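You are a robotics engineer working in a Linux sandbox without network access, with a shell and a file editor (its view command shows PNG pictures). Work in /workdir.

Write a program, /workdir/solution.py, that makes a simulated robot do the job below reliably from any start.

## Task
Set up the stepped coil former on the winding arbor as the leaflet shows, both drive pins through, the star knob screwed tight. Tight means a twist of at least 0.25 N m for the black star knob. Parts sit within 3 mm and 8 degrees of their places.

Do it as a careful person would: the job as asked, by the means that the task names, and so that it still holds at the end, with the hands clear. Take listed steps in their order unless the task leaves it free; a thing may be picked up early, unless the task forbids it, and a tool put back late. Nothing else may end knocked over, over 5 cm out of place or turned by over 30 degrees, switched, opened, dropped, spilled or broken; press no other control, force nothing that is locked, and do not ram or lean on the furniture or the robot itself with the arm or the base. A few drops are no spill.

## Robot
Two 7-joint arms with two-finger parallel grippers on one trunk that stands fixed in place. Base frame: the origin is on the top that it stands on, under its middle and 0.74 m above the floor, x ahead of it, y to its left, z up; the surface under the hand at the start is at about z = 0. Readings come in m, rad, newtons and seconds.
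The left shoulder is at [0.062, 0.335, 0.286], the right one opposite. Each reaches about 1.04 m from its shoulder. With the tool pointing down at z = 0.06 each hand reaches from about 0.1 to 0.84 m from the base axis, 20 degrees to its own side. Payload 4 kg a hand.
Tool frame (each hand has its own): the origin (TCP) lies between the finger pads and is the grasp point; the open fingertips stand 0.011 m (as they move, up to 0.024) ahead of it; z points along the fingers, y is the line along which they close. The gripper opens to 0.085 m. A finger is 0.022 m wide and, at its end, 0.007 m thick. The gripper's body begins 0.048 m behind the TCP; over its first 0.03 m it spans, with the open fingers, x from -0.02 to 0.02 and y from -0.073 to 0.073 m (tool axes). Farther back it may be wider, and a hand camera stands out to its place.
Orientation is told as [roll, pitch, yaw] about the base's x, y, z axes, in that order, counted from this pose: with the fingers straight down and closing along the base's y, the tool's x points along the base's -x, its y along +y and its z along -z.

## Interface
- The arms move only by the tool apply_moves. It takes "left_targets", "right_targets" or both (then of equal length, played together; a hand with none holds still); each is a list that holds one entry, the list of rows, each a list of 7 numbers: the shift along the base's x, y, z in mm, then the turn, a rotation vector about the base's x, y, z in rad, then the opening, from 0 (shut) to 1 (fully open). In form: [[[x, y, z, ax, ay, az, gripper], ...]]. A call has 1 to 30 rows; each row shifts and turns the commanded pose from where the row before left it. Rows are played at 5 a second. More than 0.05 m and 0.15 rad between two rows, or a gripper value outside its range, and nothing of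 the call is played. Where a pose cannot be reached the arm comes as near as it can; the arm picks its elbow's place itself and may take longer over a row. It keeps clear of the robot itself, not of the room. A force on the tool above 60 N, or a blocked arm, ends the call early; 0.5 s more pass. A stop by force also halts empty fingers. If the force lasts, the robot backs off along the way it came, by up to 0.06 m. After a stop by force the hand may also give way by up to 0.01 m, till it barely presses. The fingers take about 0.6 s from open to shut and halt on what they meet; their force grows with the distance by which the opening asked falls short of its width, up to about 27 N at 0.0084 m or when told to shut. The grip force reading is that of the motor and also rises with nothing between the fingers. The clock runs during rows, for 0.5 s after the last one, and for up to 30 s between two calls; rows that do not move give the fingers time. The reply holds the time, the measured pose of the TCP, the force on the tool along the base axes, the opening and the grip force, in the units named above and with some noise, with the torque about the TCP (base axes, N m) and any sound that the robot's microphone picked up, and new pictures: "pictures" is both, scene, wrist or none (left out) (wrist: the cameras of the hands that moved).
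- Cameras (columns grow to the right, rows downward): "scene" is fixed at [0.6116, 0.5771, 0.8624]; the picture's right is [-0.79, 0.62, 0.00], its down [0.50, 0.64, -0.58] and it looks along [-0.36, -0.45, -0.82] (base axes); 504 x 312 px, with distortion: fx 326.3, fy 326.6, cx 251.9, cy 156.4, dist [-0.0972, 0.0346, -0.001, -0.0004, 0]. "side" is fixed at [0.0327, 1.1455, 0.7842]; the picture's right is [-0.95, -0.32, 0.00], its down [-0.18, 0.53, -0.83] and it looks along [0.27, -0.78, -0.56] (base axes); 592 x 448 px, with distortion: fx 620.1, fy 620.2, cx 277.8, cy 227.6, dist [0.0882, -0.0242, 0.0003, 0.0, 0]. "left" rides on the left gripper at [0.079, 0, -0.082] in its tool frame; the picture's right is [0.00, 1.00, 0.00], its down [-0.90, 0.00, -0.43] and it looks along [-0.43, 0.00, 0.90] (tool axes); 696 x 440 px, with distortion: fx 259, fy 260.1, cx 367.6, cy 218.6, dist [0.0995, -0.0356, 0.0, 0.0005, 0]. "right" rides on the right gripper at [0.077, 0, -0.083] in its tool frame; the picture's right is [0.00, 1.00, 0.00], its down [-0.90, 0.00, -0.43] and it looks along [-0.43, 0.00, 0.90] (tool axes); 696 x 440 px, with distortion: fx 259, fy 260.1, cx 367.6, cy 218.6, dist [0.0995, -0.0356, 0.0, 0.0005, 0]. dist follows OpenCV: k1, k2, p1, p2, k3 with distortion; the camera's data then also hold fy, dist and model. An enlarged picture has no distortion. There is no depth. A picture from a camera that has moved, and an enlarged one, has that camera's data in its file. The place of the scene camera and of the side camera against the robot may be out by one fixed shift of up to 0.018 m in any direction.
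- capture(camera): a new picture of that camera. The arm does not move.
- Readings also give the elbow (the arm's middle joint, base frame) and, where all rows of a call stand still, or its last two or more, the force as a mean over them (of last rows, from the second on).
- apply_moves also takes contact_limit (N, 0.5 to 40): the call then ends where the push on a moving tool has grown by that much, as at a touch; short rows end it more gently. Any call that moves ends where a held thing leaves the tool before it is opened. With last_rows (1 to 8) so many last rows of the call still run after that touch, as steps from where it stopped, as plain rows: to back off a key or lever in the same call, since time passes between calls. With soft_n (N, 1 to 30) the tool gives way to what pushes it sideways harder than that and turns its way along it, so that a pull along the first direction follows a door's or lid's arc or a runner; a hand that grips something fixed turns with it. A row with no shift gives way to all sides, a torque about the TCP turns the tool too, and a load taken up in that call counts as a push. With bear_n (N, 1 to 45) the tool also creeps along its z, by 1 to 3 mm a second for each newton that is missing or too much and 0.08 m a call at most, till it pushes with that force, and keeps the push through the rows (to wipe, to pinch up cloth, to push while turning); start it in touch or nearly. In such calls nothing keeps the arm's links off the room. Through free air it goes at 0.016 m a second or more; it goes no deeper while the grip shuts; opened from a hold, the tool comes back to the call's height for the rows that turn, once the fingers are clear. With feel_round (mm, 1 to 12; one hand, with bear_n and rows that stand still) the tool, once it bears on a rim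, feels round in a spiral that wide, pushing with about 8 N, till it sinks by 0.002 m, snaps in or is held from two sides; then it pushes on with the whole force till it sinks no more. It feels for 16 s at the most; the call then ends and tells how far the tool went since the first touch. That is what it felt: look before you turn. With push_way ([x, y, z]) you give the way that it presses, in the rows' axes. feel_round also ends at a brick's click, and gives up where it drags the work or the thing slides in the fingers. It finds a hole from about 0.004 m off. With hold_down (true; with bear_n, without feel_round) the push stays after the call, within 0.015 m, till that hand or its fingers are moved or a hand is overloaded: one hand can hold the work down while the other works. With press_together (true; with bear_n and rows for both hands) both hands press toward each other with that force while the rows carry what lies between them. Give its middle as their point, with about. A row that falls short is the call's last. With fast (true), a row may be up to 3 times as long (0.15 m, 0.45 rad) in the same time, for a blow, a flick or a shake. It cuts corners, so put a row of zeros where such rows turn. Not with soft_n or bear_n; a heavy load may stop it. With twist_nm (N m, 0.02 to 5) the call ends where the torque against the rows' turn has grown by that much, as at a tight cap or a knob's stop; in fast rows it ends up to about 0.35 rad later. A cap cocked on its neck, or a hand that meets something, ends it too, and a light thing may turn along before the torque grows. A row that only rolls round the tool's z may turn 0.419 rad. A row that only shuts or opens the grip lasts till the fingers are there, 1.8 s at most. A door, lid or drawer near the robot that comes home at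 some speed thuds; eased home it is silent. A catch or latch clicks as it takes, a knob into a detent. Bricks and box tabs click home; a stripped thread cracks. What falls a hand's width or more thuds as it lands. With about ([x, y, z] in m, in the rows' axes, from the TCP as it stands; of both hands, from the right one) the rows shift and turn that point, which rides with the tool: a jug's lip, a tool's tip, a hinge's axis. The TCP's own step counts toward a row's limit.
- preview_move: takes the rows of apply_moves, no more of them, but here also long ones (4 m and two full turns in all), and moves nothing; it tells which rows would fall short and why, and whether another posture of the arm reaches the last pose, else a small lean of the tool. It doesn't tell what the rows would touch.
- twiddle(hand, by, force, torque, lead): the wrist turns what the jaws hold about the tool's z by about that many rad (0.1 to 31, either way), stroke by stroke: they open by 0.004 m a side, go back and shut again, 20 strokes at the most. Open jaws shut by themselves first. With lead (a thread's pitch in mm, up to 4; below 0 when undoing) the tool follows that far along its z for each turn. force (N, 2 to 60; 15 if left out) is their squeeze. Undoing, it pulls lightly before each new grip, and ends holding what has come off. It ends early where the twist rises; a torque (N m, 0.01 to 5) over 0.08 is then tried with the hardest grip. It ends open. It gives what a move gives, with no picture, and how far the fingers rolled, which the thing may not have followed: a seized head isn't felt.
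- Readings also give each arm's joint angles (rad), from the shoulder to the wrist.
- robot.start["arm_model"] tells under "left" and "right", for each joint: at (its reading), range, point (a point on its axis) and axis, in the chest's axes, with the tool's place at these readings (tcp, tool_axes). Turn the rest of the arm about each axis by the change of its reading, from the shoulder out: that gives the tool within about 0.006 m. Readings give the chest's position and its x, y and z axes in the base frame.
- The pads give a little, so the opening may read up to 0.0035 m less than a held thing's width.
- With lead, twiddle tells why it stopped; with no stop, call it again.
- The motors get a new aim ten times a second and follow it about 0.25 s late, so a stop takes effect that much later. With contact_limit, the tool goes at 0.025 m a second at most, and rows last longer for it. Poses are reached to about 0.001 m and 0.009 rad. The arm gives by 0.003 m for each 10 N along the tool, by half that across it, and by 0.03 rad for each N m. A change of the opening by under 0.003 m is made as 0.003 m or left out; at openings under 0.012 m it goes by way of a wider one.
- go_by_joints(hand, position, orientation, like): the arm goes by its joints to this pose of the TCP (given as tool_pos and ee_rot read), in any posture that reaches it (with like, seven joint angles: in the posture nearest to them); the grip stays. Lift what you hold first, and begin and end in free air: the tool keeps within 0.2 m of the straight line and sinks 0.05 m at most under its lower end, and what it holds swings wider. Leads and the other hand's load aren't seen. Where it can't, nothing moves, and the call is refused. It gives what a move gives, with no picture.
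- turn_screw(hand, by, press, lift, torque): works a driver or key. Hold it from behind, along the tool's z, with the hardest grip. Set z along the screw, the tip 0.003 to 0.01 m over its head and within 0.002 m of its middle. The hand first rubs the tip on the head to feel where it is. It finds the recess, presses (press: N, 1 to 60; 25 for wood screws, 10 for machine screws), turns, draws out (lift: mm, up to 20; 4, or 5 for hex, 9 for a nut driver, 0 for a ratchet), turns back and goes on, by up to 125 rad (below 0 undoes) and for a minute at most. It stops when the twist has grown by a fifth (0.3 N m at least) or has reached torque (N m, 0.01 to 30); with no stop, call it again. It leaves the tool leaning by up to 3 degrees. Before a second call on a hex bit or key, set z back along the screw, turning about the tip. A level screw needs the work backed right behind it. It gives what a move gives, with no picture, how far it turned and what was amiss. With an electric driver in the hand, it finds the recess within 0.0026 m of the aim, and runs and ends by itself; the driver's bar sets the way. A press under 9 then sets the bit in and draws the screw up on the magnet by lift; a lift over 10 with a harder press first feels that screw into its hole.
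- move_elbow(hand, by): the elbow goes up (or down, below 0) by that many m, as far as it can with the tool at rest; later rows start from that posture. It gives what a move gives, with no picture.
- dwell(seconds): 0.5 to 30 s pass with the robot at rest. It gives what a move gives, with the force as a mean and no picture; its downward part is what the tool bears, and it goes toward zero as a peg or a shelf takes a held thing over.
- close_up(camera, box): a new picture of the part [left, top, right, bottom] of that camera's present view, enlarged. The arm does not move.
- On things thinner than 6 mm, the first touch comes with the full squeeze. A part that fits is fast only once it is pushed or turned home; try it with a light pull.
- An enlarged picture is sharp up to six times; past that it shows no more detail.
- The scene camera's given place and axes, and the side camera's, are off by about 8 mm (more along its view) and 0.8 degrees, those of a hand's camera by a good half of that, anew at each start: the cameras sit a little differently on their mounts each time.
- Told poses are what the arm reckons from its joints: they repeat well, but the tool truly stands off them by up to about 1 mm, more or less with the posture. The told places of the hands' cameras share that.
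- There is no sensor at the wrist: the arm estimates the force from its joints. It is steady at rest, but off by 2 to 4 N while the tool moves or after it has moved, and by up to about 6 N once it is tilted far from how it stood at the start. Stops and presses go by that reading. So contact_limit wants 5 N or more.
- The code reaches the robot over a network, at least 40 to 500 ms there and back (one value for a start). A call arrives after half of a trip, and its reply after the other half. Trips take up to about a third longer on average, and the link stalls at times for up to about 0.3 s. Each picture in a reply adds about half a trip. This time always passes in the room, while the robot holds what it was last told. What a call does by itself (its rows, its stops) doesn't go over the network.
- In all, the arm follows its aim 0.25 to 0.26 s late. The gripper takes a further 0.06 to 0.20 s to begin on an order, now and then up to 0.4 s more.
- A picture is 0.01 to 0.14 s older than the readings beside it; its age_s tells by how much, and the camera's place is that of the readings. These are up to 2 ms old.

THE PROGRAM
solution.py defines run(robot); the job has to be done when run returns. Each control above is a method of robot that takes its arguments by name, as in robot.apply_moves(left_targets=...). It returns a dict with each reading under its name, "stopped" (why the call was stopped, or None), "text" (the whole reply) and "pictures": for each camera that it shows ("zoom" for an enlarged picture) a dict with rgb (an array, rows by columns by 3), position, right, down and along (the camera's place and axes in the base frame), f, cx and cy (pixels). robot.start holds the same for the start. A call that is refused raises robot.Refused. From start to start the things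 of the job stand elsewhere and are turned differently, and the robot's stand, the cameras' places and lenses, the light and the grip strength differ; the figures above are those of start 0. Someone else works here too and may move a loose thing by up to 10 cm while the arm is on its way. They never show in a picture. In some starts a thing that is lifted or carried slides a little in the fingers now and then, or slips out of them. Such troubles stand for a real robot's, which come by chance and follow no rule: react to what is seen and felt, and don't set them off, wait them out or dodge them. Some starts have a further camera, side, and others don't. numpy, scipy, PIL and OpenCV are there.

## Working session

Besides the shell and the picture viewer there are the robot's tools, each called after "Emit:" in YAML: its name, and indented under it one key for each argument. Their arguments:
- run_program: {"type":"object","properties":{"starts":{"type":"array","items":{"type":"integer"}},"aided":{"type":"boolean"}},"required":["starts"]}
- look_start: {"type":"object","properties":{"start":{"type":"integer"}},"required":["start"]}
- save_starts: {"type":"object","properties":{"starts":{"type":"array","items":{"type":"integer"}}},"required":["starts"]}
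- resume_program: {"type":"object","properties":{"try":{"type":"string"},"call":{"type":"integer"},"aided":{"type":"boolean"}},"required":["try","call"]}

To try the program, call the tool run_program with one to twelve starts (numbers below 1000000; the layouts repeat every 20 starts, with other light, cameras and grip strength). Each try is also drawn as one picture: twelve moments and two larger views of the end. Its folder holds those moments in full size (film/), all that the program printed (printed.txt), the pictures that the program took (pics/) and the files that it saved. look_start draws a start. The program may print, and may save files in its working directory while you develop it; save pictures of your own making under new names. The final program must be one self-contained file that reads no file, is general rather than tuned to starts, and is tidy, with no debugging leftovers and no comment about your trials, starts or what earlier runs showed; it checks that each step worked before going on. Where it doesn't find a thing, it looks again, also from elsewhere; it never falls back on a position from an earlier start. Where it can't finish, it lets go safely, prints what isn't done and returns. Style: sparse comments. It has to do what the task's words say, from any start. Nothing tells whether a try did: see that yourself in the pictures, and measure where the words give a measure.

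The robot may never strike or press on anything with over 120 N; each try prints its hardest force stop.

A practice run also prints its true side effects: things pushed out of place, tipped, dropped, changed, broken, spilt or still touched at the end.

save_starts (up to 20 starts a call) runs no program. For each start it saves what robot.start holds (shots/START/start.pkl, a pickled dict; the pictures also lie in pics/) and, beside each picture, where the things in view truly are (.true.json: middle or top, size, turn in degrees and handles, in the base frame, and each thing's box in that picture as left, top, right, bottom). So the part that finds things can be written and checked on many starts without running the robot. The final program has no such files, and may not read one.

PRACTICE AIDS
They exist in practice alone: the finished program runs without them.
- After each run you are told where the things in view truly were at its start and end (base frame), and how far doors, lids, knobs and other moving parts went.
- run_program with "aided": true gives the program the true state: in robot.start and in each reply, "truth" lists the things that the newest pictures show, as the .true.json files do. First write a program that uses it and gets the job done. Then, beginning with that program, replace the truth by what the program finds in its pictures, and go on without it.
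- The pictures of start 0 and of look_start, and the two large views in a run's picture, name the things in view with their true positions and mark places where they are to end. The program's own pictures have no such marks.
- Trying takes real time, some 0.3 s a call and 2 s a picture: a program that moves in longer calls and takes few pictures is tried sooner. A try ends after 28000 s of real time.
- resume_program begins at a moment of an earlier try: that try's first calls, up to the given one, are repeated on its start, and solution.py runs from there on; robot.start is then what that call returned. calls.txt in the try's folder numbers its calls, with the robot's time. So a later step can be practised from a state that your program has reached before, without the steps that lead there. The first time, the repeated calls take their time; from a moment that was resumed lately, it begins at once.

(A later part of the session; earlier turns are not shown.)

```bash
cd /workdir && ls && wc -l src/*.py && cat src/a_geom.py
```

```text
build.sh
dm.py
exp1.py
exp2.py
exp3.py
explib.py
fix.pkl
g1.py
g2.py
g3.py
g4.py
geo.py
kin.py
lib.py
mont.py
pics
runs
shots
solution.py
src
start0
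t1.py
t2.py
t3.py
t4.py
t5.py
t6.py
t7.py
t8.py
t9.py
tbl.py
tbl.txt
tbl2.py
v
x1.pkl
x2.pkl
x3.pkl
  277 src/a_geom.py
  200 src/b_vis.py
  113 src/c_arm.py
  147 src/d_bench.py
  134 src/e_plan.py
  871 total
"""Builds the stepped coil former on the winding arbor, working from the two hand cameras."""
import itertools
from functools import lru_cache

import cv2
import numpy as np
from scipy import fft, ndimage
from scipy.spatial.transform import Rotation

PI = np.pi
MM = 0.001


# ---------------------------------------------------------------- frames and solids

def frame(position=(0, 0, 0), axes=np.eye(3)):
    T = np.eye(4)
    T[:3, :3] = axes
    T[:3, 3] = position
    return T


def shift(x=0.0, y=0.0, z=0.0):
    return frame((x, y, z))


def turn(axis, angle):
    c, s = np.cos(angle), np.sin(angle)
    i, j = {'x': (1, 2), 'y': (2, 0), 'z': (0, 1)}[axis]
    T = np.eye(4)
    T[i, i], T[i, j], T[j, i], T[j, j] = c, -s, s, c
    return T


def flat(x, y, z=0.0, yaw=0.0):
    return shift(x, y, z) @ turn('z', yaw)


def at_height(T, z):
    return shift(z=z - T[2, 3]) @ T


def nudge(six):
    return frame(six[:3], Rotation.from_rotvec(six[3:6]).as_matrix())


def inv(T):
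    return frame(-T[:3, :3].T @ T[:3, 3], T[:3, :3].T)


def apply(T, points):
    return np.asarray(points, float) @ T[:3, :3].T + T[:3, 3]


def rotvec(T):
    return Rotation.from_matrix(T[:3, :3]).as_rotvec()


def yaw_of(T):
    return np.arctan2(T[1, 0], T[0, 0])


def lean_of(T):
    return np.arccos(np.clip(T[2, 2], -1, 1))


def apart(A, B):
    return np.linalg.norm(A[:2, 3] - B[:2, 3])


def angle_between(A, B):
    return np.arccos(np.clip((np.sum(A[:3, :3] * B[:3, :3]) - 1) / 2, -1, 1))


def wrap(angle, period=2 * PI):
    return (angle + period / 2) % period - period / 2


DOWN = turn('y', PI)


class Solid:
    """A prism with rounded upright corners; its pose is the middle of its foot."""

    def __init__(self, pose, length, width, height, corner=0.0):
        self.pose, self.size, self.corner = pose, (length, width, height), corner
        self.half = np.array(self.size) / 2
        self.local = inv(pose @ shift(z=height / 2))

    def moved(self, T):
        return Solid(T @ self.pose, *self.size, self.corner)

    def _distance(self, p):
        q = np.abs(p) - self.half
        side = q[..., :2] + self.corner
        side = np.linalg.norm(np.maximum(side, 0), axis=-1) + np.minimum(side.max(-1), 0) - self.corner
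        q = np.stack([side, q[..., 2]], -1)
        return np.linalg.norm(np.maximum(q, 0), axis=-1) + np.minimum(q.max(-1), 0)

    def distance(self, points):
        return self._distance(apply(self.local, points))

    def hides(self, points, eye, margin):
        p = apply(self.local, points)
        ray = apply(self.local, eye) - p + 1e-12
        a, b = (-self.half - margin - p) / ray, (self.half + margin - p) / ray
        near, far = np.maximum(np.minimum(a, b).max(1), 0), np.minimum(np.maximum(a, b).min(1), 1)
        hit = far > near
        t = near[hit, None] + (far - near)[hit, None] * np.linspace(0.05, 0.95, 7)
        hit[hit] = (self._distance(p[hit, None] + t[..., None] * ray[hit, None]) < margin).any(1)
        return hit

    def skin(self, step):
        counts = [max(2, int(np.ceil(s / step)) + 1) for s in self.size]
        grid = np.stack(np.meshgrid(*[np.linspace(-1, 1, n) for n in counts]), -1).reshape(-1, 3)
        p = grid[np.abs(grid).max(1) > 0.999] * self.half
        core = np.clip(p[:, :2], self.corner - self.half[:2], self.half[:2] - self.corner)
        out = p[:, :2] - core
        p[:, :2] = core + out * np.minimum(1, self.corner / (np.linalg.norm(out, axis=1, keepdims=True) + 1e-9))
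        return apply(inv(self.local), p)


def rod(x, y, low, high, radius):
    return Solid(shift(x, y, low), 2 * radius, 2 * radius, high - low, radius)


def bar(a, b, width, thickness):
    """A solid from point a to point b, with its width along x as far as that can be."""
    a, b = np.array(a, float), np.array(b, float)
    length = np.linalg.norm(b - a)
    z = (b - a) / length
    y = np.cross(z, (1, 1e-6, 0))
    y /= np.linalg.norm(y)
    return Solid(frame(a, np.column_stack([np.cross(y, z), y, z])), width, thickness, length)


def clearance(points, solids, enough=0.06):
    middle = points.mean(0)
    spread = np.linalg.norm(points - middle, axis=1).max()
    return min([enough] + [s.distance(points).min() for s in solids if s.distance(middle) < spread + enough])


# ---------------------------------------------------------------- the things of the job
# An edge is an array of rows: a point, then the edge's direction there.

def loop(xy, z):
    along = np.roll(xy, -1, 0) - np.roll(xy, 1, 0)
    along /= np.linalg.norm(along, axis=1, keepdims=True)
    return np.column_stack([xy, np.full(len(xy), z), along, np.zeros(len(xy))])


def ring(radius, z, count, x=0.0):
    a = np.arange(count) * 2 * PI / count
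    return loop(np.column_stack([x + radius * np.cos(a), radius * np.sin(a)]), z)


def segment(a, b, count):
    a, b = np.array(a, float), np.array(b, float)
    points = a + np.outer((np.arange(count) + 0.5) / count, b - a)
    return np.column_stack([points, np.tile((b - a) / np.linalg.norm(b - a), (count, 1))])


def moved_edges(T, edges):
    return np.column_stack([apply(T, edges[:, :3]), edges[:, 3:] @ T[:3, :3].T])


def square(side, z, count):
    one = segment((side / 2, -0.36 * side, z), (side / 2, 0.36 * side, z), count)
    return np.vstack([moved_edges(turn('z', k * PI / 2), one) for k in range(4)])


def rounded(length, width, corner, z):
    x, y = length / 2 - corner, width / 2 - corner
    a = (np.arange(9) + 0.5) * PI / 18
    quarter = [np.column_stack([x + corner * np.cos(a), y + corner * np.sin(a), np.full(9, z),
                                -np.sin(a), np.cos(a), np.zeros(9)]),
               segment((x, width / 2, z), (4 * MM, width / 2, z), 7)]
    if y > 2 * MM:
        quarter.append(segment((length / 2, 0, z), (length / 2, y, z), 3))
    return np.vstack([np.vstack(quarter) * (i, j, 1, i, j, 1) for i in (1, -1) for j in (1, -1)])


FLANGE, SHANK_TOP, TIP, STACK_TOP, PIN_OFFSET = 0.022, 0.080, 0.115, 0.084, 0.021


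class Kind:
    """A sort of thing: the rims seen from above, its solids, and the turn after which it looks the same."""

    def __init__(self, name, family, size, period, outline, holes, solids, more=np.zeros((0, 6))):
        self.name, self.family, self.period, self.solids = name, family, period, solids
        self.length, self.width, self.height = size
        self.outline, self.holes = outline, holes
        self.edges = np.vstack([outline, holes, more])

    def at(self, pose):
        return [s.moved(pose) for s in self.solids]

    def edges_from(self, eye):
        return self.edges


class Pin(Kind):
    def edges_from(self, eye):
        """The outline of head and shaft, from an eye in the pin's frame."""
        top, neck, point = ring(0.007, 0.0832, 32), ring(0.007, 0.0705, 32), ring(0.002, 0, 16)
        parts = [top[top[:, 0] < -0.001], neck[neck[:, 0] > 0.001], point[point[:, 0] > 0.0005]]
        for side in (1, -1):
            parts += [segment((0, side * 0.007, 0.071), (0, side * 0.007, 0.083), 6),
                      segment((0, side * 0.003, 0.006), (0, side * 0.003, 0.062), 12)]
        return moved_edges(turn('z', np.arctan2(eye[1], eye[0])), np.vstack(parts))


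def slab(name, length, width, height, corner):
    holes = np.vstack([square(0.0125, height, 6), ring(0.00355, height, 16, PIN_OFFSET),
                       ring(0.00355, height, 16, -PIN_OFFSET)])
    return Kind(name, name.split()[-1], (length, width, height), PI, rounded(length, width, corner, height),
                holes, [Solid(np.eye(4), length, width, height, corner)])


def star(z):
    a = np.arange(72) * PI / 36
    radius = 0.020 + 0.0029 * np.cos(6 * a)
    return loop(np.column_stack([radius * np.cos(a), radius * np.sin(a)]), z)


LARGE_PLATE = slab('large cheek plate', 0.116, 0.056, 0.005, 0.020)
MEDIUM_PLATE = slab('medium cheek plate', 0.100, 0.050, 0.005, 0.017)
SMALL_PLATE = slab('small cheek plate', 0.084, 0.044, 0.005, 0.014)
LARGE_BLOCK = slab('large former block', 0.100, 0.042, 0.014, 0.0205)
MEDIUM_BLOCK = slab('medium former block', 0.084, 0.036, 0.014, 0.0175)
SMALL_BLOCK = slab('small former block', 0.068, 0.030, 0.014, 0.0145)
COLLAR = Kind('brass collar', 'collar', (0.024, 0.024, 0.016), 0, ring(0.012, 0.016, 48), ring(0.0062, 0.016, 24),
              [rod(0, 0, 0, 0.016, 0.012)])
KNOB = Kind('star knob', 'knob', (0.046, 0.044, 0.024), PI / 3, star(0.024), ring(0.0053, 0.024, 24),
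            [rod(0, 0, 0, 0.024, 0.011), rod(0, 0, 0.011, 0.024, 0.022)])
PIN = Pin('drive pin', 'pin', (0.014, 0.014, 0.084), 0, ring(0.007, 0.084, 32), np.zeros((0, 6)),
          [rod(0, 0, 0, 0.070, 0.003), rod(0, 0, 0.070, 0.084, 0.007)])
ARBOR = Kind('winding arbor', 'arbor', (0.124, 0.124, FLANGE), PI,
             np.vstack([ring(0.062, 0.010, 90), ring(0.044, FLANGE, 60)]),
             np.vstack([ring(0.00355, FLANGE, 16, PIN_OFFSET), ring(0.00355, FLANGE, 16, -PIN_OFFSET)]),
             [rod(0, 0, 0, 0.010, 0.062), rod(0, 0, 0, FLANGE, 0.044),
              Solid(np.eye(4), 0.012, 0.012, SHANK_TOP), rod(0, 0, 0, TIP, 0.005)],
             np.vstack([segment((x, y, 0.030), (x, y, SHANK_TOP), 8) for x in (-0.006, 0.006) for y in (-0.006, 0.006)]))
STACK = [LARGE_PLATE, LARGE_BLOCK, LARGE_PLATE, MEDIUM_BLOCK, MEDIUM_PLATE, SMALL_BLOCK, SMALL_PLATE]


# ---------------------------------------------------------------- the gripper

def tip_reach(opening):
    """How far the fingertips stand ahead of the TCP."""
    return np.sqrt(0.0575 ** 2 - (opening / 2 - 0.0057) ** 2) - 0.0328


def gripper_solids(opening):
    tip, half = tip_reach(opening), opening / 2
    solids = [Solid(shift(z=-0.100), 0.040, 0.075, 0.052), rod(0, 0, -0.165, -0.092, 0.039),
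              Solid(shift(-0.048, 0, -0.130), 0.024, 0.050, 0.048)]
    for s in (1, -1):
        knuckle = (0, s * (half + 0.0255), tip - 0.051)
        solids += [Solid(shift(0, s * (half + 0.004), tip - 0.0375), 0.022, 0.008, 0.0375),
                   bar((0, s * (half + 0.006), tip - 0.008), (0, s * (half + 0.011), tip - 0.042), 0.015, 0.007),
                   bar((0, s * (half + 0.006), tip - 0.040), knuckle, 0.027, 0.012),
                   bar(knuckle, (0, s * (0.056 + 0.07 * opening), -0.064 - 0.28 * opening), 0.027, 0.012),
                   bar((0, s * (half + 0.0075), tip - 0.042), (0, s * 0.0132, -0.0775), 0.039, 0.012)]
    return solids


@lru_cache(None)
def _gripper_points(millimetres):
    upper = [Solid(shift(0.087, 0, -0.115), 0.036, 0.028, 0.040), Solid(shift(0.055, 0, -0.125), 0.040, 0.014, 0.028),
             Solid(shift(0.058, 0, -0.190), 0.046, 0.094, 0.055), rod(0, 0, -0.350, -0.165, 0.046)]
    return np.vstack([s.skin(0.008) for s in gripper_solids(millimetres * MM)] + [s.skin(0.02) for s in upper])


def gripper_points(opening):
    return _gripper_points(int(round(opening / MM)))
```

```bash
cd /workdir && cat src/b_vis.py
```

```text
# ---------------------------------------------------------------- seeing

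def camera_pose(picture):
    axes = np.column_stack([picture['right'], picture['down'], picture['along']])
    return frame(picture['position'], Rotation.from_matrix(axes).as_matrix())


def pixels(lens, q):
    depth = np.maximum(q[..., 2], 1e-3)
    x, y = q[..., 0] / depth, q[..., 1] / depth
    if 'dist' in lens:
        k1, k2, p1, p2, k3 = lens['dist']
        r2 = np.minimum(x * x + y * y, 2.6)
        k = 1 + r2 * (k1 + r2 * (k2 + r2 * k3))
        x, y = x * k + 2 * p1 * x * y + p2 * (r2 + 2 * x * x), y * k + p1 * (r2 + 2 * y * y) + 2 * p2 * x * y
    return np.stack([lens['cx'] + lens['f'] * x, lens['cy'] + lens.get('fy', lens['f']) * y], -1)


def sample(image, uv, how=cv2.INTER_LINEAR):
    grid = uv.astype(np.float32)
    grid = grid[None] if grid.ndim == 2 else grid
    out = cv2.remap(image, grid[..., 0], grid[..., 1], how, borderMode=cv2.BORDER_REPLICATE)
    return out[0] if uv.ndim == 2 else out


def lattice(plane, half, step):
    xs, ys = (np.arange(-int(h / step), int(h / step) + 1) * step for h in half)
    return apply(plane, np.stack(np.meshgrid(xs, ys, [0]), -1)[:, :, 0]), xs, ys


def directions(image, spread, noise):
    """Edge directions as complex numbers (doubled angles) of strength 0 to 1."""
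    gx, gy = (cv2.Sobel(image, -1, 1 - k, k) / 8 for k in (0, 1))
    strongest = ndimage.maximum_filter((gx * gx + gy * gy).sum(2), spread)
    return (((gx + 1j * gy) ** 2).sum(2) / (strongest + noise ** 2)).astype(np.complex64)


class View:
    """One picture of a hand camera, with the gripper masked out."""

    def __init__(self, picture, fix, tool, opening, grey=None):
        self.lens, self.told, self.tool = picture, camera_pose(picture), tool
        self.camera = self.told @ fix
        self.rgb = picture['rgb'].astype(np.float32)
        self.smooth = cv2.GaussianBlur(self.rgb, (0, 0), 1.0)
        self.free = np.ones(self.rgb.shape[:2], np.uint8)
        for solid in gripper_solids(opening):
            q = apply(inv(self.camera) @ tool, solid.skin(0.02))
            q = q[q[:, 2] > 0.02]
            if len(q) > 2:
                cv2.fillConvexPoly(self.free, cv2.convexHull(pixels(picture, q).astype(np.int32)), 0)
        self.free = cv2.erode(self.free, np.ones((9, 9), np.uint8), borderValue=0, borderType=cv2.BORDER_CONSTANT)
        self.grey = grey

    def project(self, points, camera=None):
        return pixels(self.lens, apply(inv(self.camera if camera is None else camera), points))

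    def shows(self, points, solids=(), margin=-0.3 * MM):
        seen = sample(self.free, self.project(points), cv2.INTER_NEAREST) > 0
        for solid in solids:
            seen &= ~solid.hides(points, self.camera[:3, 3], margin)
        return seen

    def edges(self, kind, pose):
        return kind.edges_from(apply(inv(pose), self.camera[:3, 3]))

    def colours(self, points):
        """Rows of: log brightness, red over green, green over blue; all against the bench top."""
        c = np.log(sample(self.smooth, self.project(points)) + 4) - self.grey
        return np.stack([c.mean(-1), c[..., 0] - c[..., 1], c[..., 1] - c[..., 2]], -1)

    def bench_grey(self):
        points = np.stack(np.meshgrid(np.arange(0.12, 0.45, 0.01), np.arange(-0.5, 0.5, 0.01), [0]), -1).reshape(-1, 3)
        c = np.log(sample(self.smooth, self.project(points[self.shows(points)])) + 4)
        warmth = c[:, 0] - c[:, 2]
        return np.median(c[warmth <= np.percentile(warmth, 50)], 0)

    def blobs(self, plane, half, colour):
        """The middles and areas of the patches of a colour, laid out on a plane."""
        points = lattice(plane, half, MM)[0]
        mask = colour(*np.moveaxis(self.colours(points), -1, 0)) & self.shows(points)
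        _, _, stats, middles = cv2.connectedComponentsWithStats(mask.astype(np.uint8))
        return [(points[int(round(v)), int(round(u))], area * MM * MM) for (u, v), area in zip(middles[1:], stats[1:, 4])]

    def edge_field(self, plane, half, step):
        """The picture's edge directions, laid out on a plane."""
        points, xs, ys = lattice(plane, half, step)
        uv = self.project(points)
        scale = self.lens['f'] * step / np.linalg.norm(plane[:3, 3] - self.camera[:3, 3])
        source = cv2.GaussianBlur(self.rgb, (0, 0), max(0.5, 0.5 * scale))
        field = directions(cv2.GaussianBlur(np.log(sample(source, uv) + 20), (0, 0), 0.7), 3, 0.03)
        return field * sample(self.free, uv, cv2.INTER_NEAREST), xs, ys

    def search(self, kind, plane, half, step, yaws=None, count=1, floor=0.2):
        """Matches a kind's rims over a patch of the plane of its top; gives (score, pose), best first."""
        reach = kind.length / 2 + 4 * step
        field, xs, ys = self.edge_field(plane, (half[0] + reach, half[1] + reach), step)
        shape = [fft.next_fast_len(n) for n in field.shape]
        spectrum = fft.fft2(field, shape)
        if yaws is None:
            yaws = np.arange(0, kind.period, 4 * step / kind.length) if kind.period else [0.0]
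        eye = apply(inv(plane), self.camera[:3, 3])
        rims = np.vstack([kind.outline, kind.holes])
        weights = np.r_[np.ones(len(kind.outline)), np.full(len(kind.holes), 0.6)]
        best, best_yaw = np.full(field.shape, -1.0), np.zeros(field.shape)
        for yaw in yaws:
            e = moved_edges(flat(0, 0, -kind.height, yaw), rims)
            xy = (eye[:2] + (e[:, :2] - eye[:2]) * eye[2] / (eye[2] - e[:, 2:3])) / step
            mark = np.zeros(shape, np.complex64)
            np.add.at(mark, (np.round(xy[:, 1]).astype(int), np.round(xy[:, 0]).astype(int)),
                      -weights * (e[:, 3] + 1j * e[:, 4]) ** 2 / weights.sum())
            score = fft.ifft2(spectrum * fft.fft2(mark).conj()).real[:len(ys), :len(xs)]
            best_yaw[score > best] = yaw
            best = np.maximum(best, score)
        inside = (np.abs(ys) <= half[1])[:, None] & (np.abs(xs) <= half[0])
        peaks = inside & (best > floor) & (best == ndimage.maximum_filter(best, int(kind.width / 2 / step)))
        found = sorted(zip(best[peaks], *np.nonzero(peaks)), reverse=True)[:count]
        return [(s, plane @ flat(xs[j], ys[i], -kind.height, best_yaw[i, j])) for s, i, j in found]

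    def best_of(self, edges, poses, step=0.7 * MM):
        """The one of many poses whose edges lie best on the picture's."""
        distance = np.linalg.norm(apply(poses[0], edges[:, :3].mean(0)) - self.camera[:3, 3])
        sigma = max(0.8, self.lens['f'] * step / distance)
        field = directions(cv2.GaussianBlur(np.log(self.rgb + 20), (0, 0), sigma), int(2 * sigma) | 1, 0.02 / sigma)
        field = np.dstack([field.real, field.imag]) * self.free[..., None]
        points, along = (np.einsum('nij,mj->nmi', poses[:, :3, :3], e) for e in (edges[:, :3], edges[:, 3:]))
        points += poses[:, None, :3, 3]
        uv = self.project(points)
        along = (self.project(points + 1e-4 * along) - uv) @ (1, 1j)
        match = -(sample(field, uv) @ (1, 1j)) * along.conj() / (along + 1e-12)
        return poses[match.real.mean(1).argmax()]

    def trace(self, edges, reach, solids=()):
        """Finds each visible edge point in the picture, at most reach pixels across from where it should be."""
        index = np.nonzero(self.shows(edges[:, :3], solids))[0] if len(edges) else np.zeros(0, int)
        if not len(index):
            return index, np.zeros((0, 2)), np.zeros((0, 2)), 0
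        uv = self.project(edges[index, :3])
        along = self.project(edges[index, :3] + 1e-4 * edges[index, 3:]) - uv
        along /= np.linalg.norm(along, axis=1, keepdims=True) + 1e-12
        across = along[:, ::-1] * (1, -1)
        steps = np.arange(-reach - 1, reach + 1.01, 0.5)
        line = uv[:, None] + steps[:, None] * across[:, None]
        profile = sum(sample(self.smooth, line + k * along[:, None], cv2.INTER_CUBIC) for k in (-1.5, 0, 1.5)) / 3
        slope = np.linalg.norm(profile[:, 2:] - profile[:, :-2], axis=2)
        a, b, c, steps = slope[:, :-2], slope[:, 1:-1], slope[:, 2:], steps[2:-2]
        merit = np.where((b >= a) & (b >= c), np.sqrt(b), 0) * np.exp(-0.7 * (steps / reach) ** 2)
        pick = np.arange(len(index)), merit.argmax(1)
        a, b, c = a[pick], b[pick], c[pick]
        offset = steps[pick[1]] + 0.25 * np.clip((a - c) / (a - 2 * b + c - 1e-6), -1, 1)
        good = (merit[pick] > 0) & (b > 1.2 + 0.012 * profile.mean((1, 2)))
        return index[good], (uv + offset[:, None] * across)[good], across[good], len(index)

    def fit(self, kind, pose, slack, others=(), reach=1.6 * MM):
        """Refines a pose so that the kind's edges lie on the picture's. slack: how far each of its six
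        coordinates is expected to be out. Gives the pose and the share of the edges that was met."""
        edges, slack = self.edges(kind, pose), np.array(slack, float)
        scale = self.lens['f'] / np.linalg.norm(apply(pose, edges[:, :3].mean(0)) - self.camera[:3, 3])
        x = np.zeros(6)
        for width in np.maximum(np.geomspace(reach * scale, 2, 4), 2):
            now = pose @ nudge(x * slack)
            index, uv, across, seen = self.trace(moved_edges(now, edges), width, kind.at(now) + list(others))
            if len(index) < 10:
                return pose, 0.0
            x, miss = adjust(lambda v: ((self.project(apply(pose @ nudge(v * slack), edges[index, :3])) - uv)
                                        * across).sum(1), x, 0.25 * width)
        near = max(0.7, 0.25 * MM * scale)
        return pose @ nudge(x * slack), np.sum(np.abs(miss) < near) / max(seen, 0.3 * len(edges))


def adjust(misses, x, width, trust=1.0):
    """Least squares that gives up on misses far over width, and holds x near zero."""
    for _ in range(4):
        miss = misses(x)
        J = np.column_stack([(misses(x + 1e-3 * e) - miss) / 1e-3 for e in np.eye(len(x))])
        weight = trust / (1 + (miss / width) ** 2)
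        x = x - np.linalg.solve(J.T @ (J * weight[:, None]) + np.eye(len(x)), J.T @ (miss * weight) + x)
    return x, misses(x)


def solve_mount(views, poses):
    """The camera's true seat on the hand, and the arbor's pose, from several views of the arbor."""
    start = flat(*np.mean([p[:2, 3] for p in poses], 0), 0, yaw_of(poses[0]))
    slack = np.array([4 * MM] * 3 + [0.008] * 3 + [0.02, 0.02, 0, 0, 0, 0.1])
    x = np.zeros(12)

    def misses(x):
        points = apply(start @ nudge((x * slack)[6:]), ARBOR.edges[:, :3])
        return np.concatenate([((v.project(points[i], v.told @ nudge(x * slack)) - uv) * across).sum(1)
                               for v, (i, uv, across, _) in zip(views, traces)])

    for width in (20, 2, 0.6, 0.6):
        traces = [v.trace(moved_edges(p, ARBOR.edges), 2.5, ARBOR.at(p)) for v, p in zip(views, poses)]
        x, miss = adjust(misses, x, width, 0.3)
        if width < 1:
            poses = [start @ nudge((x * slack)[6:])] * len(views)
            for v in views:
                v.camera = v.told @ nudge(x * slack)
    return nudge(x * slack), poses[0], np.sum(np.abs(miss) < 1) / max(1, sum(t[3] for t in traces))
```

```bash
cd /workdir && cat src/c_arm.py src/d_bench.py
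```

```text
# ---------------------------------------------------------------- the arms

OPEN = 0.085
SHOULDER, UPPER_ARM, FOREARM, HAND = np.array([0.06, -0.33, 0.2857]), 0.421, 0.3146, 0.31


class Trouble(Exception):
    """A step did not work and may be tried again."""


class Arm:
    def __init__(self, robot, name):
        self.robot, self.name, self.side = robot, name, 1 if name == 'right' else -1
        self.model, self.chest = robot.start['arm_model'][name], np.array(robot.start['chest position'])
        self.read(robot.start)
        self.opening = min(self.width, OPEN)
        self.mount = inv(self.pose) @ camera_pose(robot.start['pictures'][name])
        self.fix, self.grey = np.eye(4), None

    def read(self, reply):
        axes = Rotation.from_euler('xyz', reply[self.name + '_ee_rot']).as_matrix()
        self.pose = frame(reply[self.name + '_tool_pos'], axes) @ DOWN
        self.width, self.force, self.joints = (
            np.array(reply[f'{self.name}_{key}']) for key in ('grip_width', 'force', 'joint angles'))
        self.stopped, self.text = reply['stopped'], reply['text']

    def posture(self, pose):
        """Joint angles for a pose with the elbow straight above the line to the wrist; None out of reach."""
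        wrist = pose[:3, 3] - HAND * pose[:3, 2] - SHOULDER * (1, self.side, 1)
        a, b, d = UPPER_ARM, FOREARM, np.linalg.norm(wrist)
        if not 0.248 < d < 0.715:
            return None
        elbow = PI - np.arccos((a * a + b * b - d * d) / (2 * a * b))
        shoulder = np.arccos(wrist[2] / d) - np.arccos((a * a + d * d - b * b) / (2 * a * d))
        heading = np.arctan2(wrist[1], wrist[0])
        M = inv(turn('z', heading) @ turn('y', shoulder + elbow)) @ pose
        roll, bend, spin = np.arctan2(M[1, 2], M[0, 2]), lean_of(M), np.arctan2(M[2, 1], M[2, 0])
        if abs(roll) > 2:
            roll, bend, spin = wrap(roll + PI), -bend, wrap(spin + PI)
        s = self.side
        return np.array([s * heading, shoulder, 0, elbow, -s * roll, bend, s * spin])

    def forward(self, joints):
        """The tool's pose, and points along the arm, at these joint angles."""
        T, points = shift(*self.chest), []
        for angle, at, point, axis in zip(joints, *(np.array(self.model[k]) for k in ('at', 'point', 'axis'))):
            points.append(apply(T, point))
            T = T @ shift(*point) @ nudge(np.r_[0, 0, 0, axis * (angle - at)]) @ shift(*-point)
        return T @ frame(self.model['tcp'], np.transpose(self.model['tool_axes'])), np.array(points[2:])

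    def rows(self, start, target, step):
        move, spin = target[:3, 3] - start[:3, 3], rotvec(target @ inv(start))
        count = int(max(1, np.ceil(np.linalg.norm(move) / step), np.ceil(np.linalg.norm(spin) / 0.12)))
        return [[*(move / count / MM).tolist(), *(spin / count).tolist(), self.opening / OPEN]] * count

    def play(self, rows, **options):
        for first in range(0, len(rows), 30):
            self.read(self.robot.apply_moves(**{self.name + '_targets': [rows[first:first + 30]]},
                                             pictures='none', **options))
            if self.stopped:
                break

    def still(self, count):
        return [[0.0] * 6 + [self.opening / OPEN]] * count

    def move(self, target, step=0.025, **options):
        self.play(self.rows(self.pose, target, step) + self.still(1), **options)

    def creep(self, *legs, limit=8):
        """Goes through (pose, metres a row) legs, and stops at a touch."""
        starts = [self.pose] + [pose for pose, _ in legs]
        rows = [row for start, (pose, step) in zip(starts, legs) for row in self.rows(start, pose, step)]
        self.play(rows + self.still(1), contact_limit=limit)

    def settle(self, target, tolerance=0.35 * MM):
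        for _ in range(3):
            off = inv(target) @ self.pose
            if np.linalg.norm(off[:3, 3]) < tolerance and np.linalg.norm(rotvec(off)) < 0.006:
                return
            self.move(target)

    def grip(self, opening):
        self.opening = float(np.clip(opening, 0, OPEN))
        self.play(self.still(2))

    def reaches(self, target):
        rows = self.rows(self.pose, target, 0.04)[:30]
        return 'fall short' not in self.robot.preview_move(**{self.name + '_targets': [rows]})['text']

    def swing(self, target):
        angles = Rotation.from_matrix((target @ DOWN)[:3, :3]).as_euler('xyz')
        joints = self.posture(target)
        try:
            self.read(self.robot.go_by_joints(hand=self.name, position=target[:3, 3].tolist(), orientation=angles.tolist(),
                                              like=(self.joints if joints is None else joints).tolist()))
        except self.robot.Refused as refusal:
            raise Trouble(f'the {self.name} arm cannot get there ({refusal})')

    def look(self, point=None, radius=0.0):
        """A picture of all that the camera sees, or an enlarged one round a point."""
        if point is None:
            picture = self.robot.capture(camera=self.name)['pictures'][self.name]
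        else:
            lens = self.robot.start['pictures'][self.name]
            q = apply(inv(self.pose @ self.mount @ self.fix), point)
            size = np.array(lens['rgb'].shape[1::-1])
            half = np.clip(lens['f'] * radius / max(q[2], 0.03), 40, 350)
            middle = np.clip(pixels(lens, q), 20, size - 20)
            box = np.r_[np.maximum(middle - half, 0), np.minimum(middle + half, size)]
            picture = self.robot.close_up(camera=self.name, box=[int(b) for b in box])['pictures']['zoom']
        return View(picture, self.fix, camera_pose(picture) @ inv(self.mount), float(self.width), self.grey)


# ---------------------------------------------------------------- what lies where

COLOUR = {
    'plate': lambda light, red, yellow: red > 0.15 and -0.02 < red - yellow < 0.45,
    'block': lambda light, red, yellow: light > 0.05 and 0.1 < yellow < 0.45 and -0.25 < red - yellow < 0.02,
    'collar': lambda light, red, yellow: yellow > 0.3 and yellow - red > 0.2,
    'knob': lambda light, red, yellow: light < -0.1 and abs(red) < 0.15 and abs(yellow) < 0.12,
    'pin': lambda light, red, yellow: red - yellow > 0.38,
    'arbor': lambda light, red, yellow: abs(red) < 0.2 and abs(yellow) < 0.2,
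}
LOOSE = list(dict.fromkeys(STACK)) + [PIN, COLLAR, KNOB]
RIBS, PIN_FOOT, HEAD = 0.016, 0.004, 0.077
LEVELS = {'plate': (RIBS, 0.0), 'pin': (PIN_FOOT,)}
LEAFLET_SLOPE = np.radians(63)
ROBOT = [rod(0.06, -0.33, 0, 0.33, 0.05), rod(0.06, 0.33, 0, 0.33, 0.05), rod(0, 0, 0, 0.05, 0.048),
         rod(0, 0, 0, 0.09, 0.038), Solid(shift(-0.02, 0, 0.08), 0.19, 0.06, 0.03),
         bar((0.015, 0, 0.1), (-0.12, 0, 0.7), 0.05, 0.05)]


class Thing:
    def __init__(self, kind, pose, score=1.0):
        self.kind, self.pose, self.score = kind, pose, score

    def shown_in(self, view, solids=()):
        """Whether the view has a clear sight of the place, and the thing's colour is there."""
        face = apply(self.pose, self.kind.outline[:, :3] * (0.72, 0.72, 1))
        return COLOUR[self.kind.family](*np.median(view.colours(face), 0)) and view.shows(face, solids).mean() > 0.7

    def overlaps(self, other):
        return apart(self.pose, other.pose) < 0.35 * (self.kind.width + other.kind.width)


def measure(view, kind, pose, solids, reach=1.6 * MM):
    """Refines the pose of a thing on the bench; a plate or block may also lie askew."""
    spin = 0.08 if kind.period else 0
    if kind in STACK:
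        pose, share = view.fit(kind, pose, (3 * MM, 3 * MM, 4 * MM, 0.05, 0.05, spin), solids, reach)
        level = min(LEVELS.get(kind.family, (0.0,)), key=lambda z: abs(z - pose[2, 3]))
        ray = pose[:3, 3] - view.camera[:3, 3]
        if abs(level - pose[2, 3]) > 0.002 + 0.012 * np.linalg.norm(ray) or lean_of(pose) > 0.07:
            return pose, 0.9 * share
        pose = flat(*(pose[:3, 3] + ray * (level - pose[2, 3]) / ray[2]), yaw_of(pose))
    return view.fit(kind, pose, (3 * MM, 3 * MM, 0, 0, 0, spin), solids, reach)


def find(view, kind, centre, half, solids=(), levels=None, step=2 * MM):
    """All things of a kind that a view shows on a patch of the bench."""
    found = []
    for level in levels or LEVELS.get(kind.family, (0.0,)):
        if kind is PIN:
            heads = view.blobs(flat(*centre[:2], level + HEAD), half, COLOUR['pin'])
            guesses = [(0.6, flat(*middle[:2], level)) for middle, area in heads if 8e-5 < area < 5e-4]
        else:
            guesses = view.search(kind, flat(*centre[:2], level + kind.height), half, step, count=80)
        for score, pose in guesses:
            if Thing(kind, pose).shown_in(view, solids):
                pose, share = measure(view, kind, pose, solids, 1.5 * step)
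                if share > 0.5 and score * share > 0.22:
                    found.append(Thing(kind, pose, score * share))
    return found


def distinct(things):
    kept = []
    for thing in sorted(things, key=lambda t: -t.score):
        if not any(thing.overlaps(other) for other in kept):
            kept.append(thing)
    return kept


def find_leaflet(views):
    """The leaflet's lower front edge: the pose at which it is white inside its borders and not outside."""
    def border(inset):
        up = np.r_[np.full(20, inset), np.tile(np.linspace(0.02, 0.2, 8), 2)]
        across = np.r_[np.linspace(-0.19, 0.19, 20), np.repeat([inset - 0.21, 0.21 - inset], 8)]
        slope = np.where(up > 0, LEAFLET_SLOPE, 0)
        return np.column_stack([up * np.cos(slope), across, up * np.sin(slope)])

    def white(view, points):
        c = view.colours(points)
        return np.clip(c[..., 0] / 0.4, 0, 1) * (np.abs(c[..., 1:]).max(-1) < 0.18)

    best = 0, 0.55, 0.0, 0.0
    for reach, step, inset in ((np.array([0.2, 0.36, 0.6]), (0.01, 0.02, 0.05), 0.014),
                               (np.array([0.015, 0.03, 0.06]), (0.003, 0.005, 0.012), 0.005)):
        xs, ys, yaws = (np.arange(-r, r, s) + b for r, s, b in zip(reach, step, best[1:]))
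        places = np.stack(np.meshgrid(xs, ys, [0]), -1).reshape(-1, 1, 3)
        scored = []
        for yaw in yaws:
            inner, outer = (places + apply(turn('z', yaw), border(i)) for i in (inset, -inset))
            gain = sum((white(v, inner) - white(v, outer)) * v.shows(inner) * v.shows(outer) for v in views).sum(1)
            scored.append((gain.max(), *places[gain.argmax(), 0, :2], yaw))
        best = max(scored)
    return flat(best[1], best[2], 0, best[3]) if best[0] > 8 else None


class Bench:
    """What the robot knows of the bench: the fixed solids, the loose things and what is on the arbor."""

    def __init__(self, arbor, leaflet):
        x, y = arbor[:2, 3]
        self.arbor, self.things, self.mounted, self.holder, self.board = arbor, [], [], [], []
        self.leaflet = Solid(leaflet @ turn('y', PI / 2 - LEAFLET_SLOPE) @ shift(0.065), 0.14, 0.44, 0.297)
        self.walls = [Solid(shift(x, y - 0.8, -0.1), 3, 0.4, 1.5), Solid(shift(x + 0.6, y, -0.1), 0.4, 3, 1.5)]
        self.reels = [Solid(shift(x + 0.34, y + 0.48 * side), 0.1, 0.19, 0.082) for side in (1, -1)]

    def tall(self):
        return [self.leaflet] + self.walls + ROBOT

    def on_arbor(self):
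        return [s for kind, seat in [(ARBOR, np.eye(4))] + self.mounted for s in kind.at(self.arbor @ seat)]

    def screens(self):
        return self.tall() + self.reels + self.holder + self.on_arbor()

    def solids(self, but=None):
        loose = [s for thing in self.things if thing is not but for s in thing.kind.at(thing.pose)]
        return self.screens() + self.board + loose

    def left_over(self, kind):
        return STACK.count(kind) + {PIN: 2, COLLAR: 1, KNOB: 1}.get(kind, 0) - sum(k is kind for k, _ in self.mounted)

    def notice(self, views, centre, half):
        """Brings the list of loose things up to date from what these views show of a patch."""
        screens, seen = self.screens(), []
        for view, kind in itertools.product(views, filter(self.left_over, LOOSE)):
            for thing in find(view, kind, centre, half, screens):
                thing.score /= np.sqrt(np.linalg.norm(thing.pose[:3, 3] - view.camera[:3, 3]))
                seen.append(thing)
        seen = distinct(seen)
        for thing in self.things:
            inside = np.all(np.abs(thing.pose[:2, 3] - centre[:2]) < np.array(half) - 0.005)
            rim = apply(thing.pose, thing.kind.outline[:, :3])
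            if not (inside and any(v.shows(rim, screens).all() and not thing.shown_in(v) for v in views)):
                seen.append(Thing(thing.kind, thing.pose, 0.01))
        seen = distinct(seen)
        self.things = [t for kind in LOOSE for t in [t for t in seen if t.kind is kind][:self.left_over(kind)]]
        pins = [t.pose[:3, 3] for t in self.things if t.kind is PIN]
        if len(pins) == 2 and not self.holder and abs(np.linalg.norm(pins[0] - pins[1]) - 0.044) < 0.01:
            pose = flat(*np.mean(pins, 0)[:2], 0, np.arctan2(*(pins[0] - pins[1])[1::-1]))
            self.holder = [Solid(pose, 0.092, 0.032, 0.04), Solid(pose, 0.128, 0.026, 0.006)]
        for thing in self.things:
            if thing.kind.family == 'plate' and thing.pose[2, 3] > RIBS / 2:
                if clearance(thing.pose[None, :3, 3] * (1, 1, 0), self.board) > 0:
                    self.board.append(Solid(flat(*thing.pose[:2, 3], 0, yaw_of(thing.pose)), 0.146, 0.092, 0.008))
```

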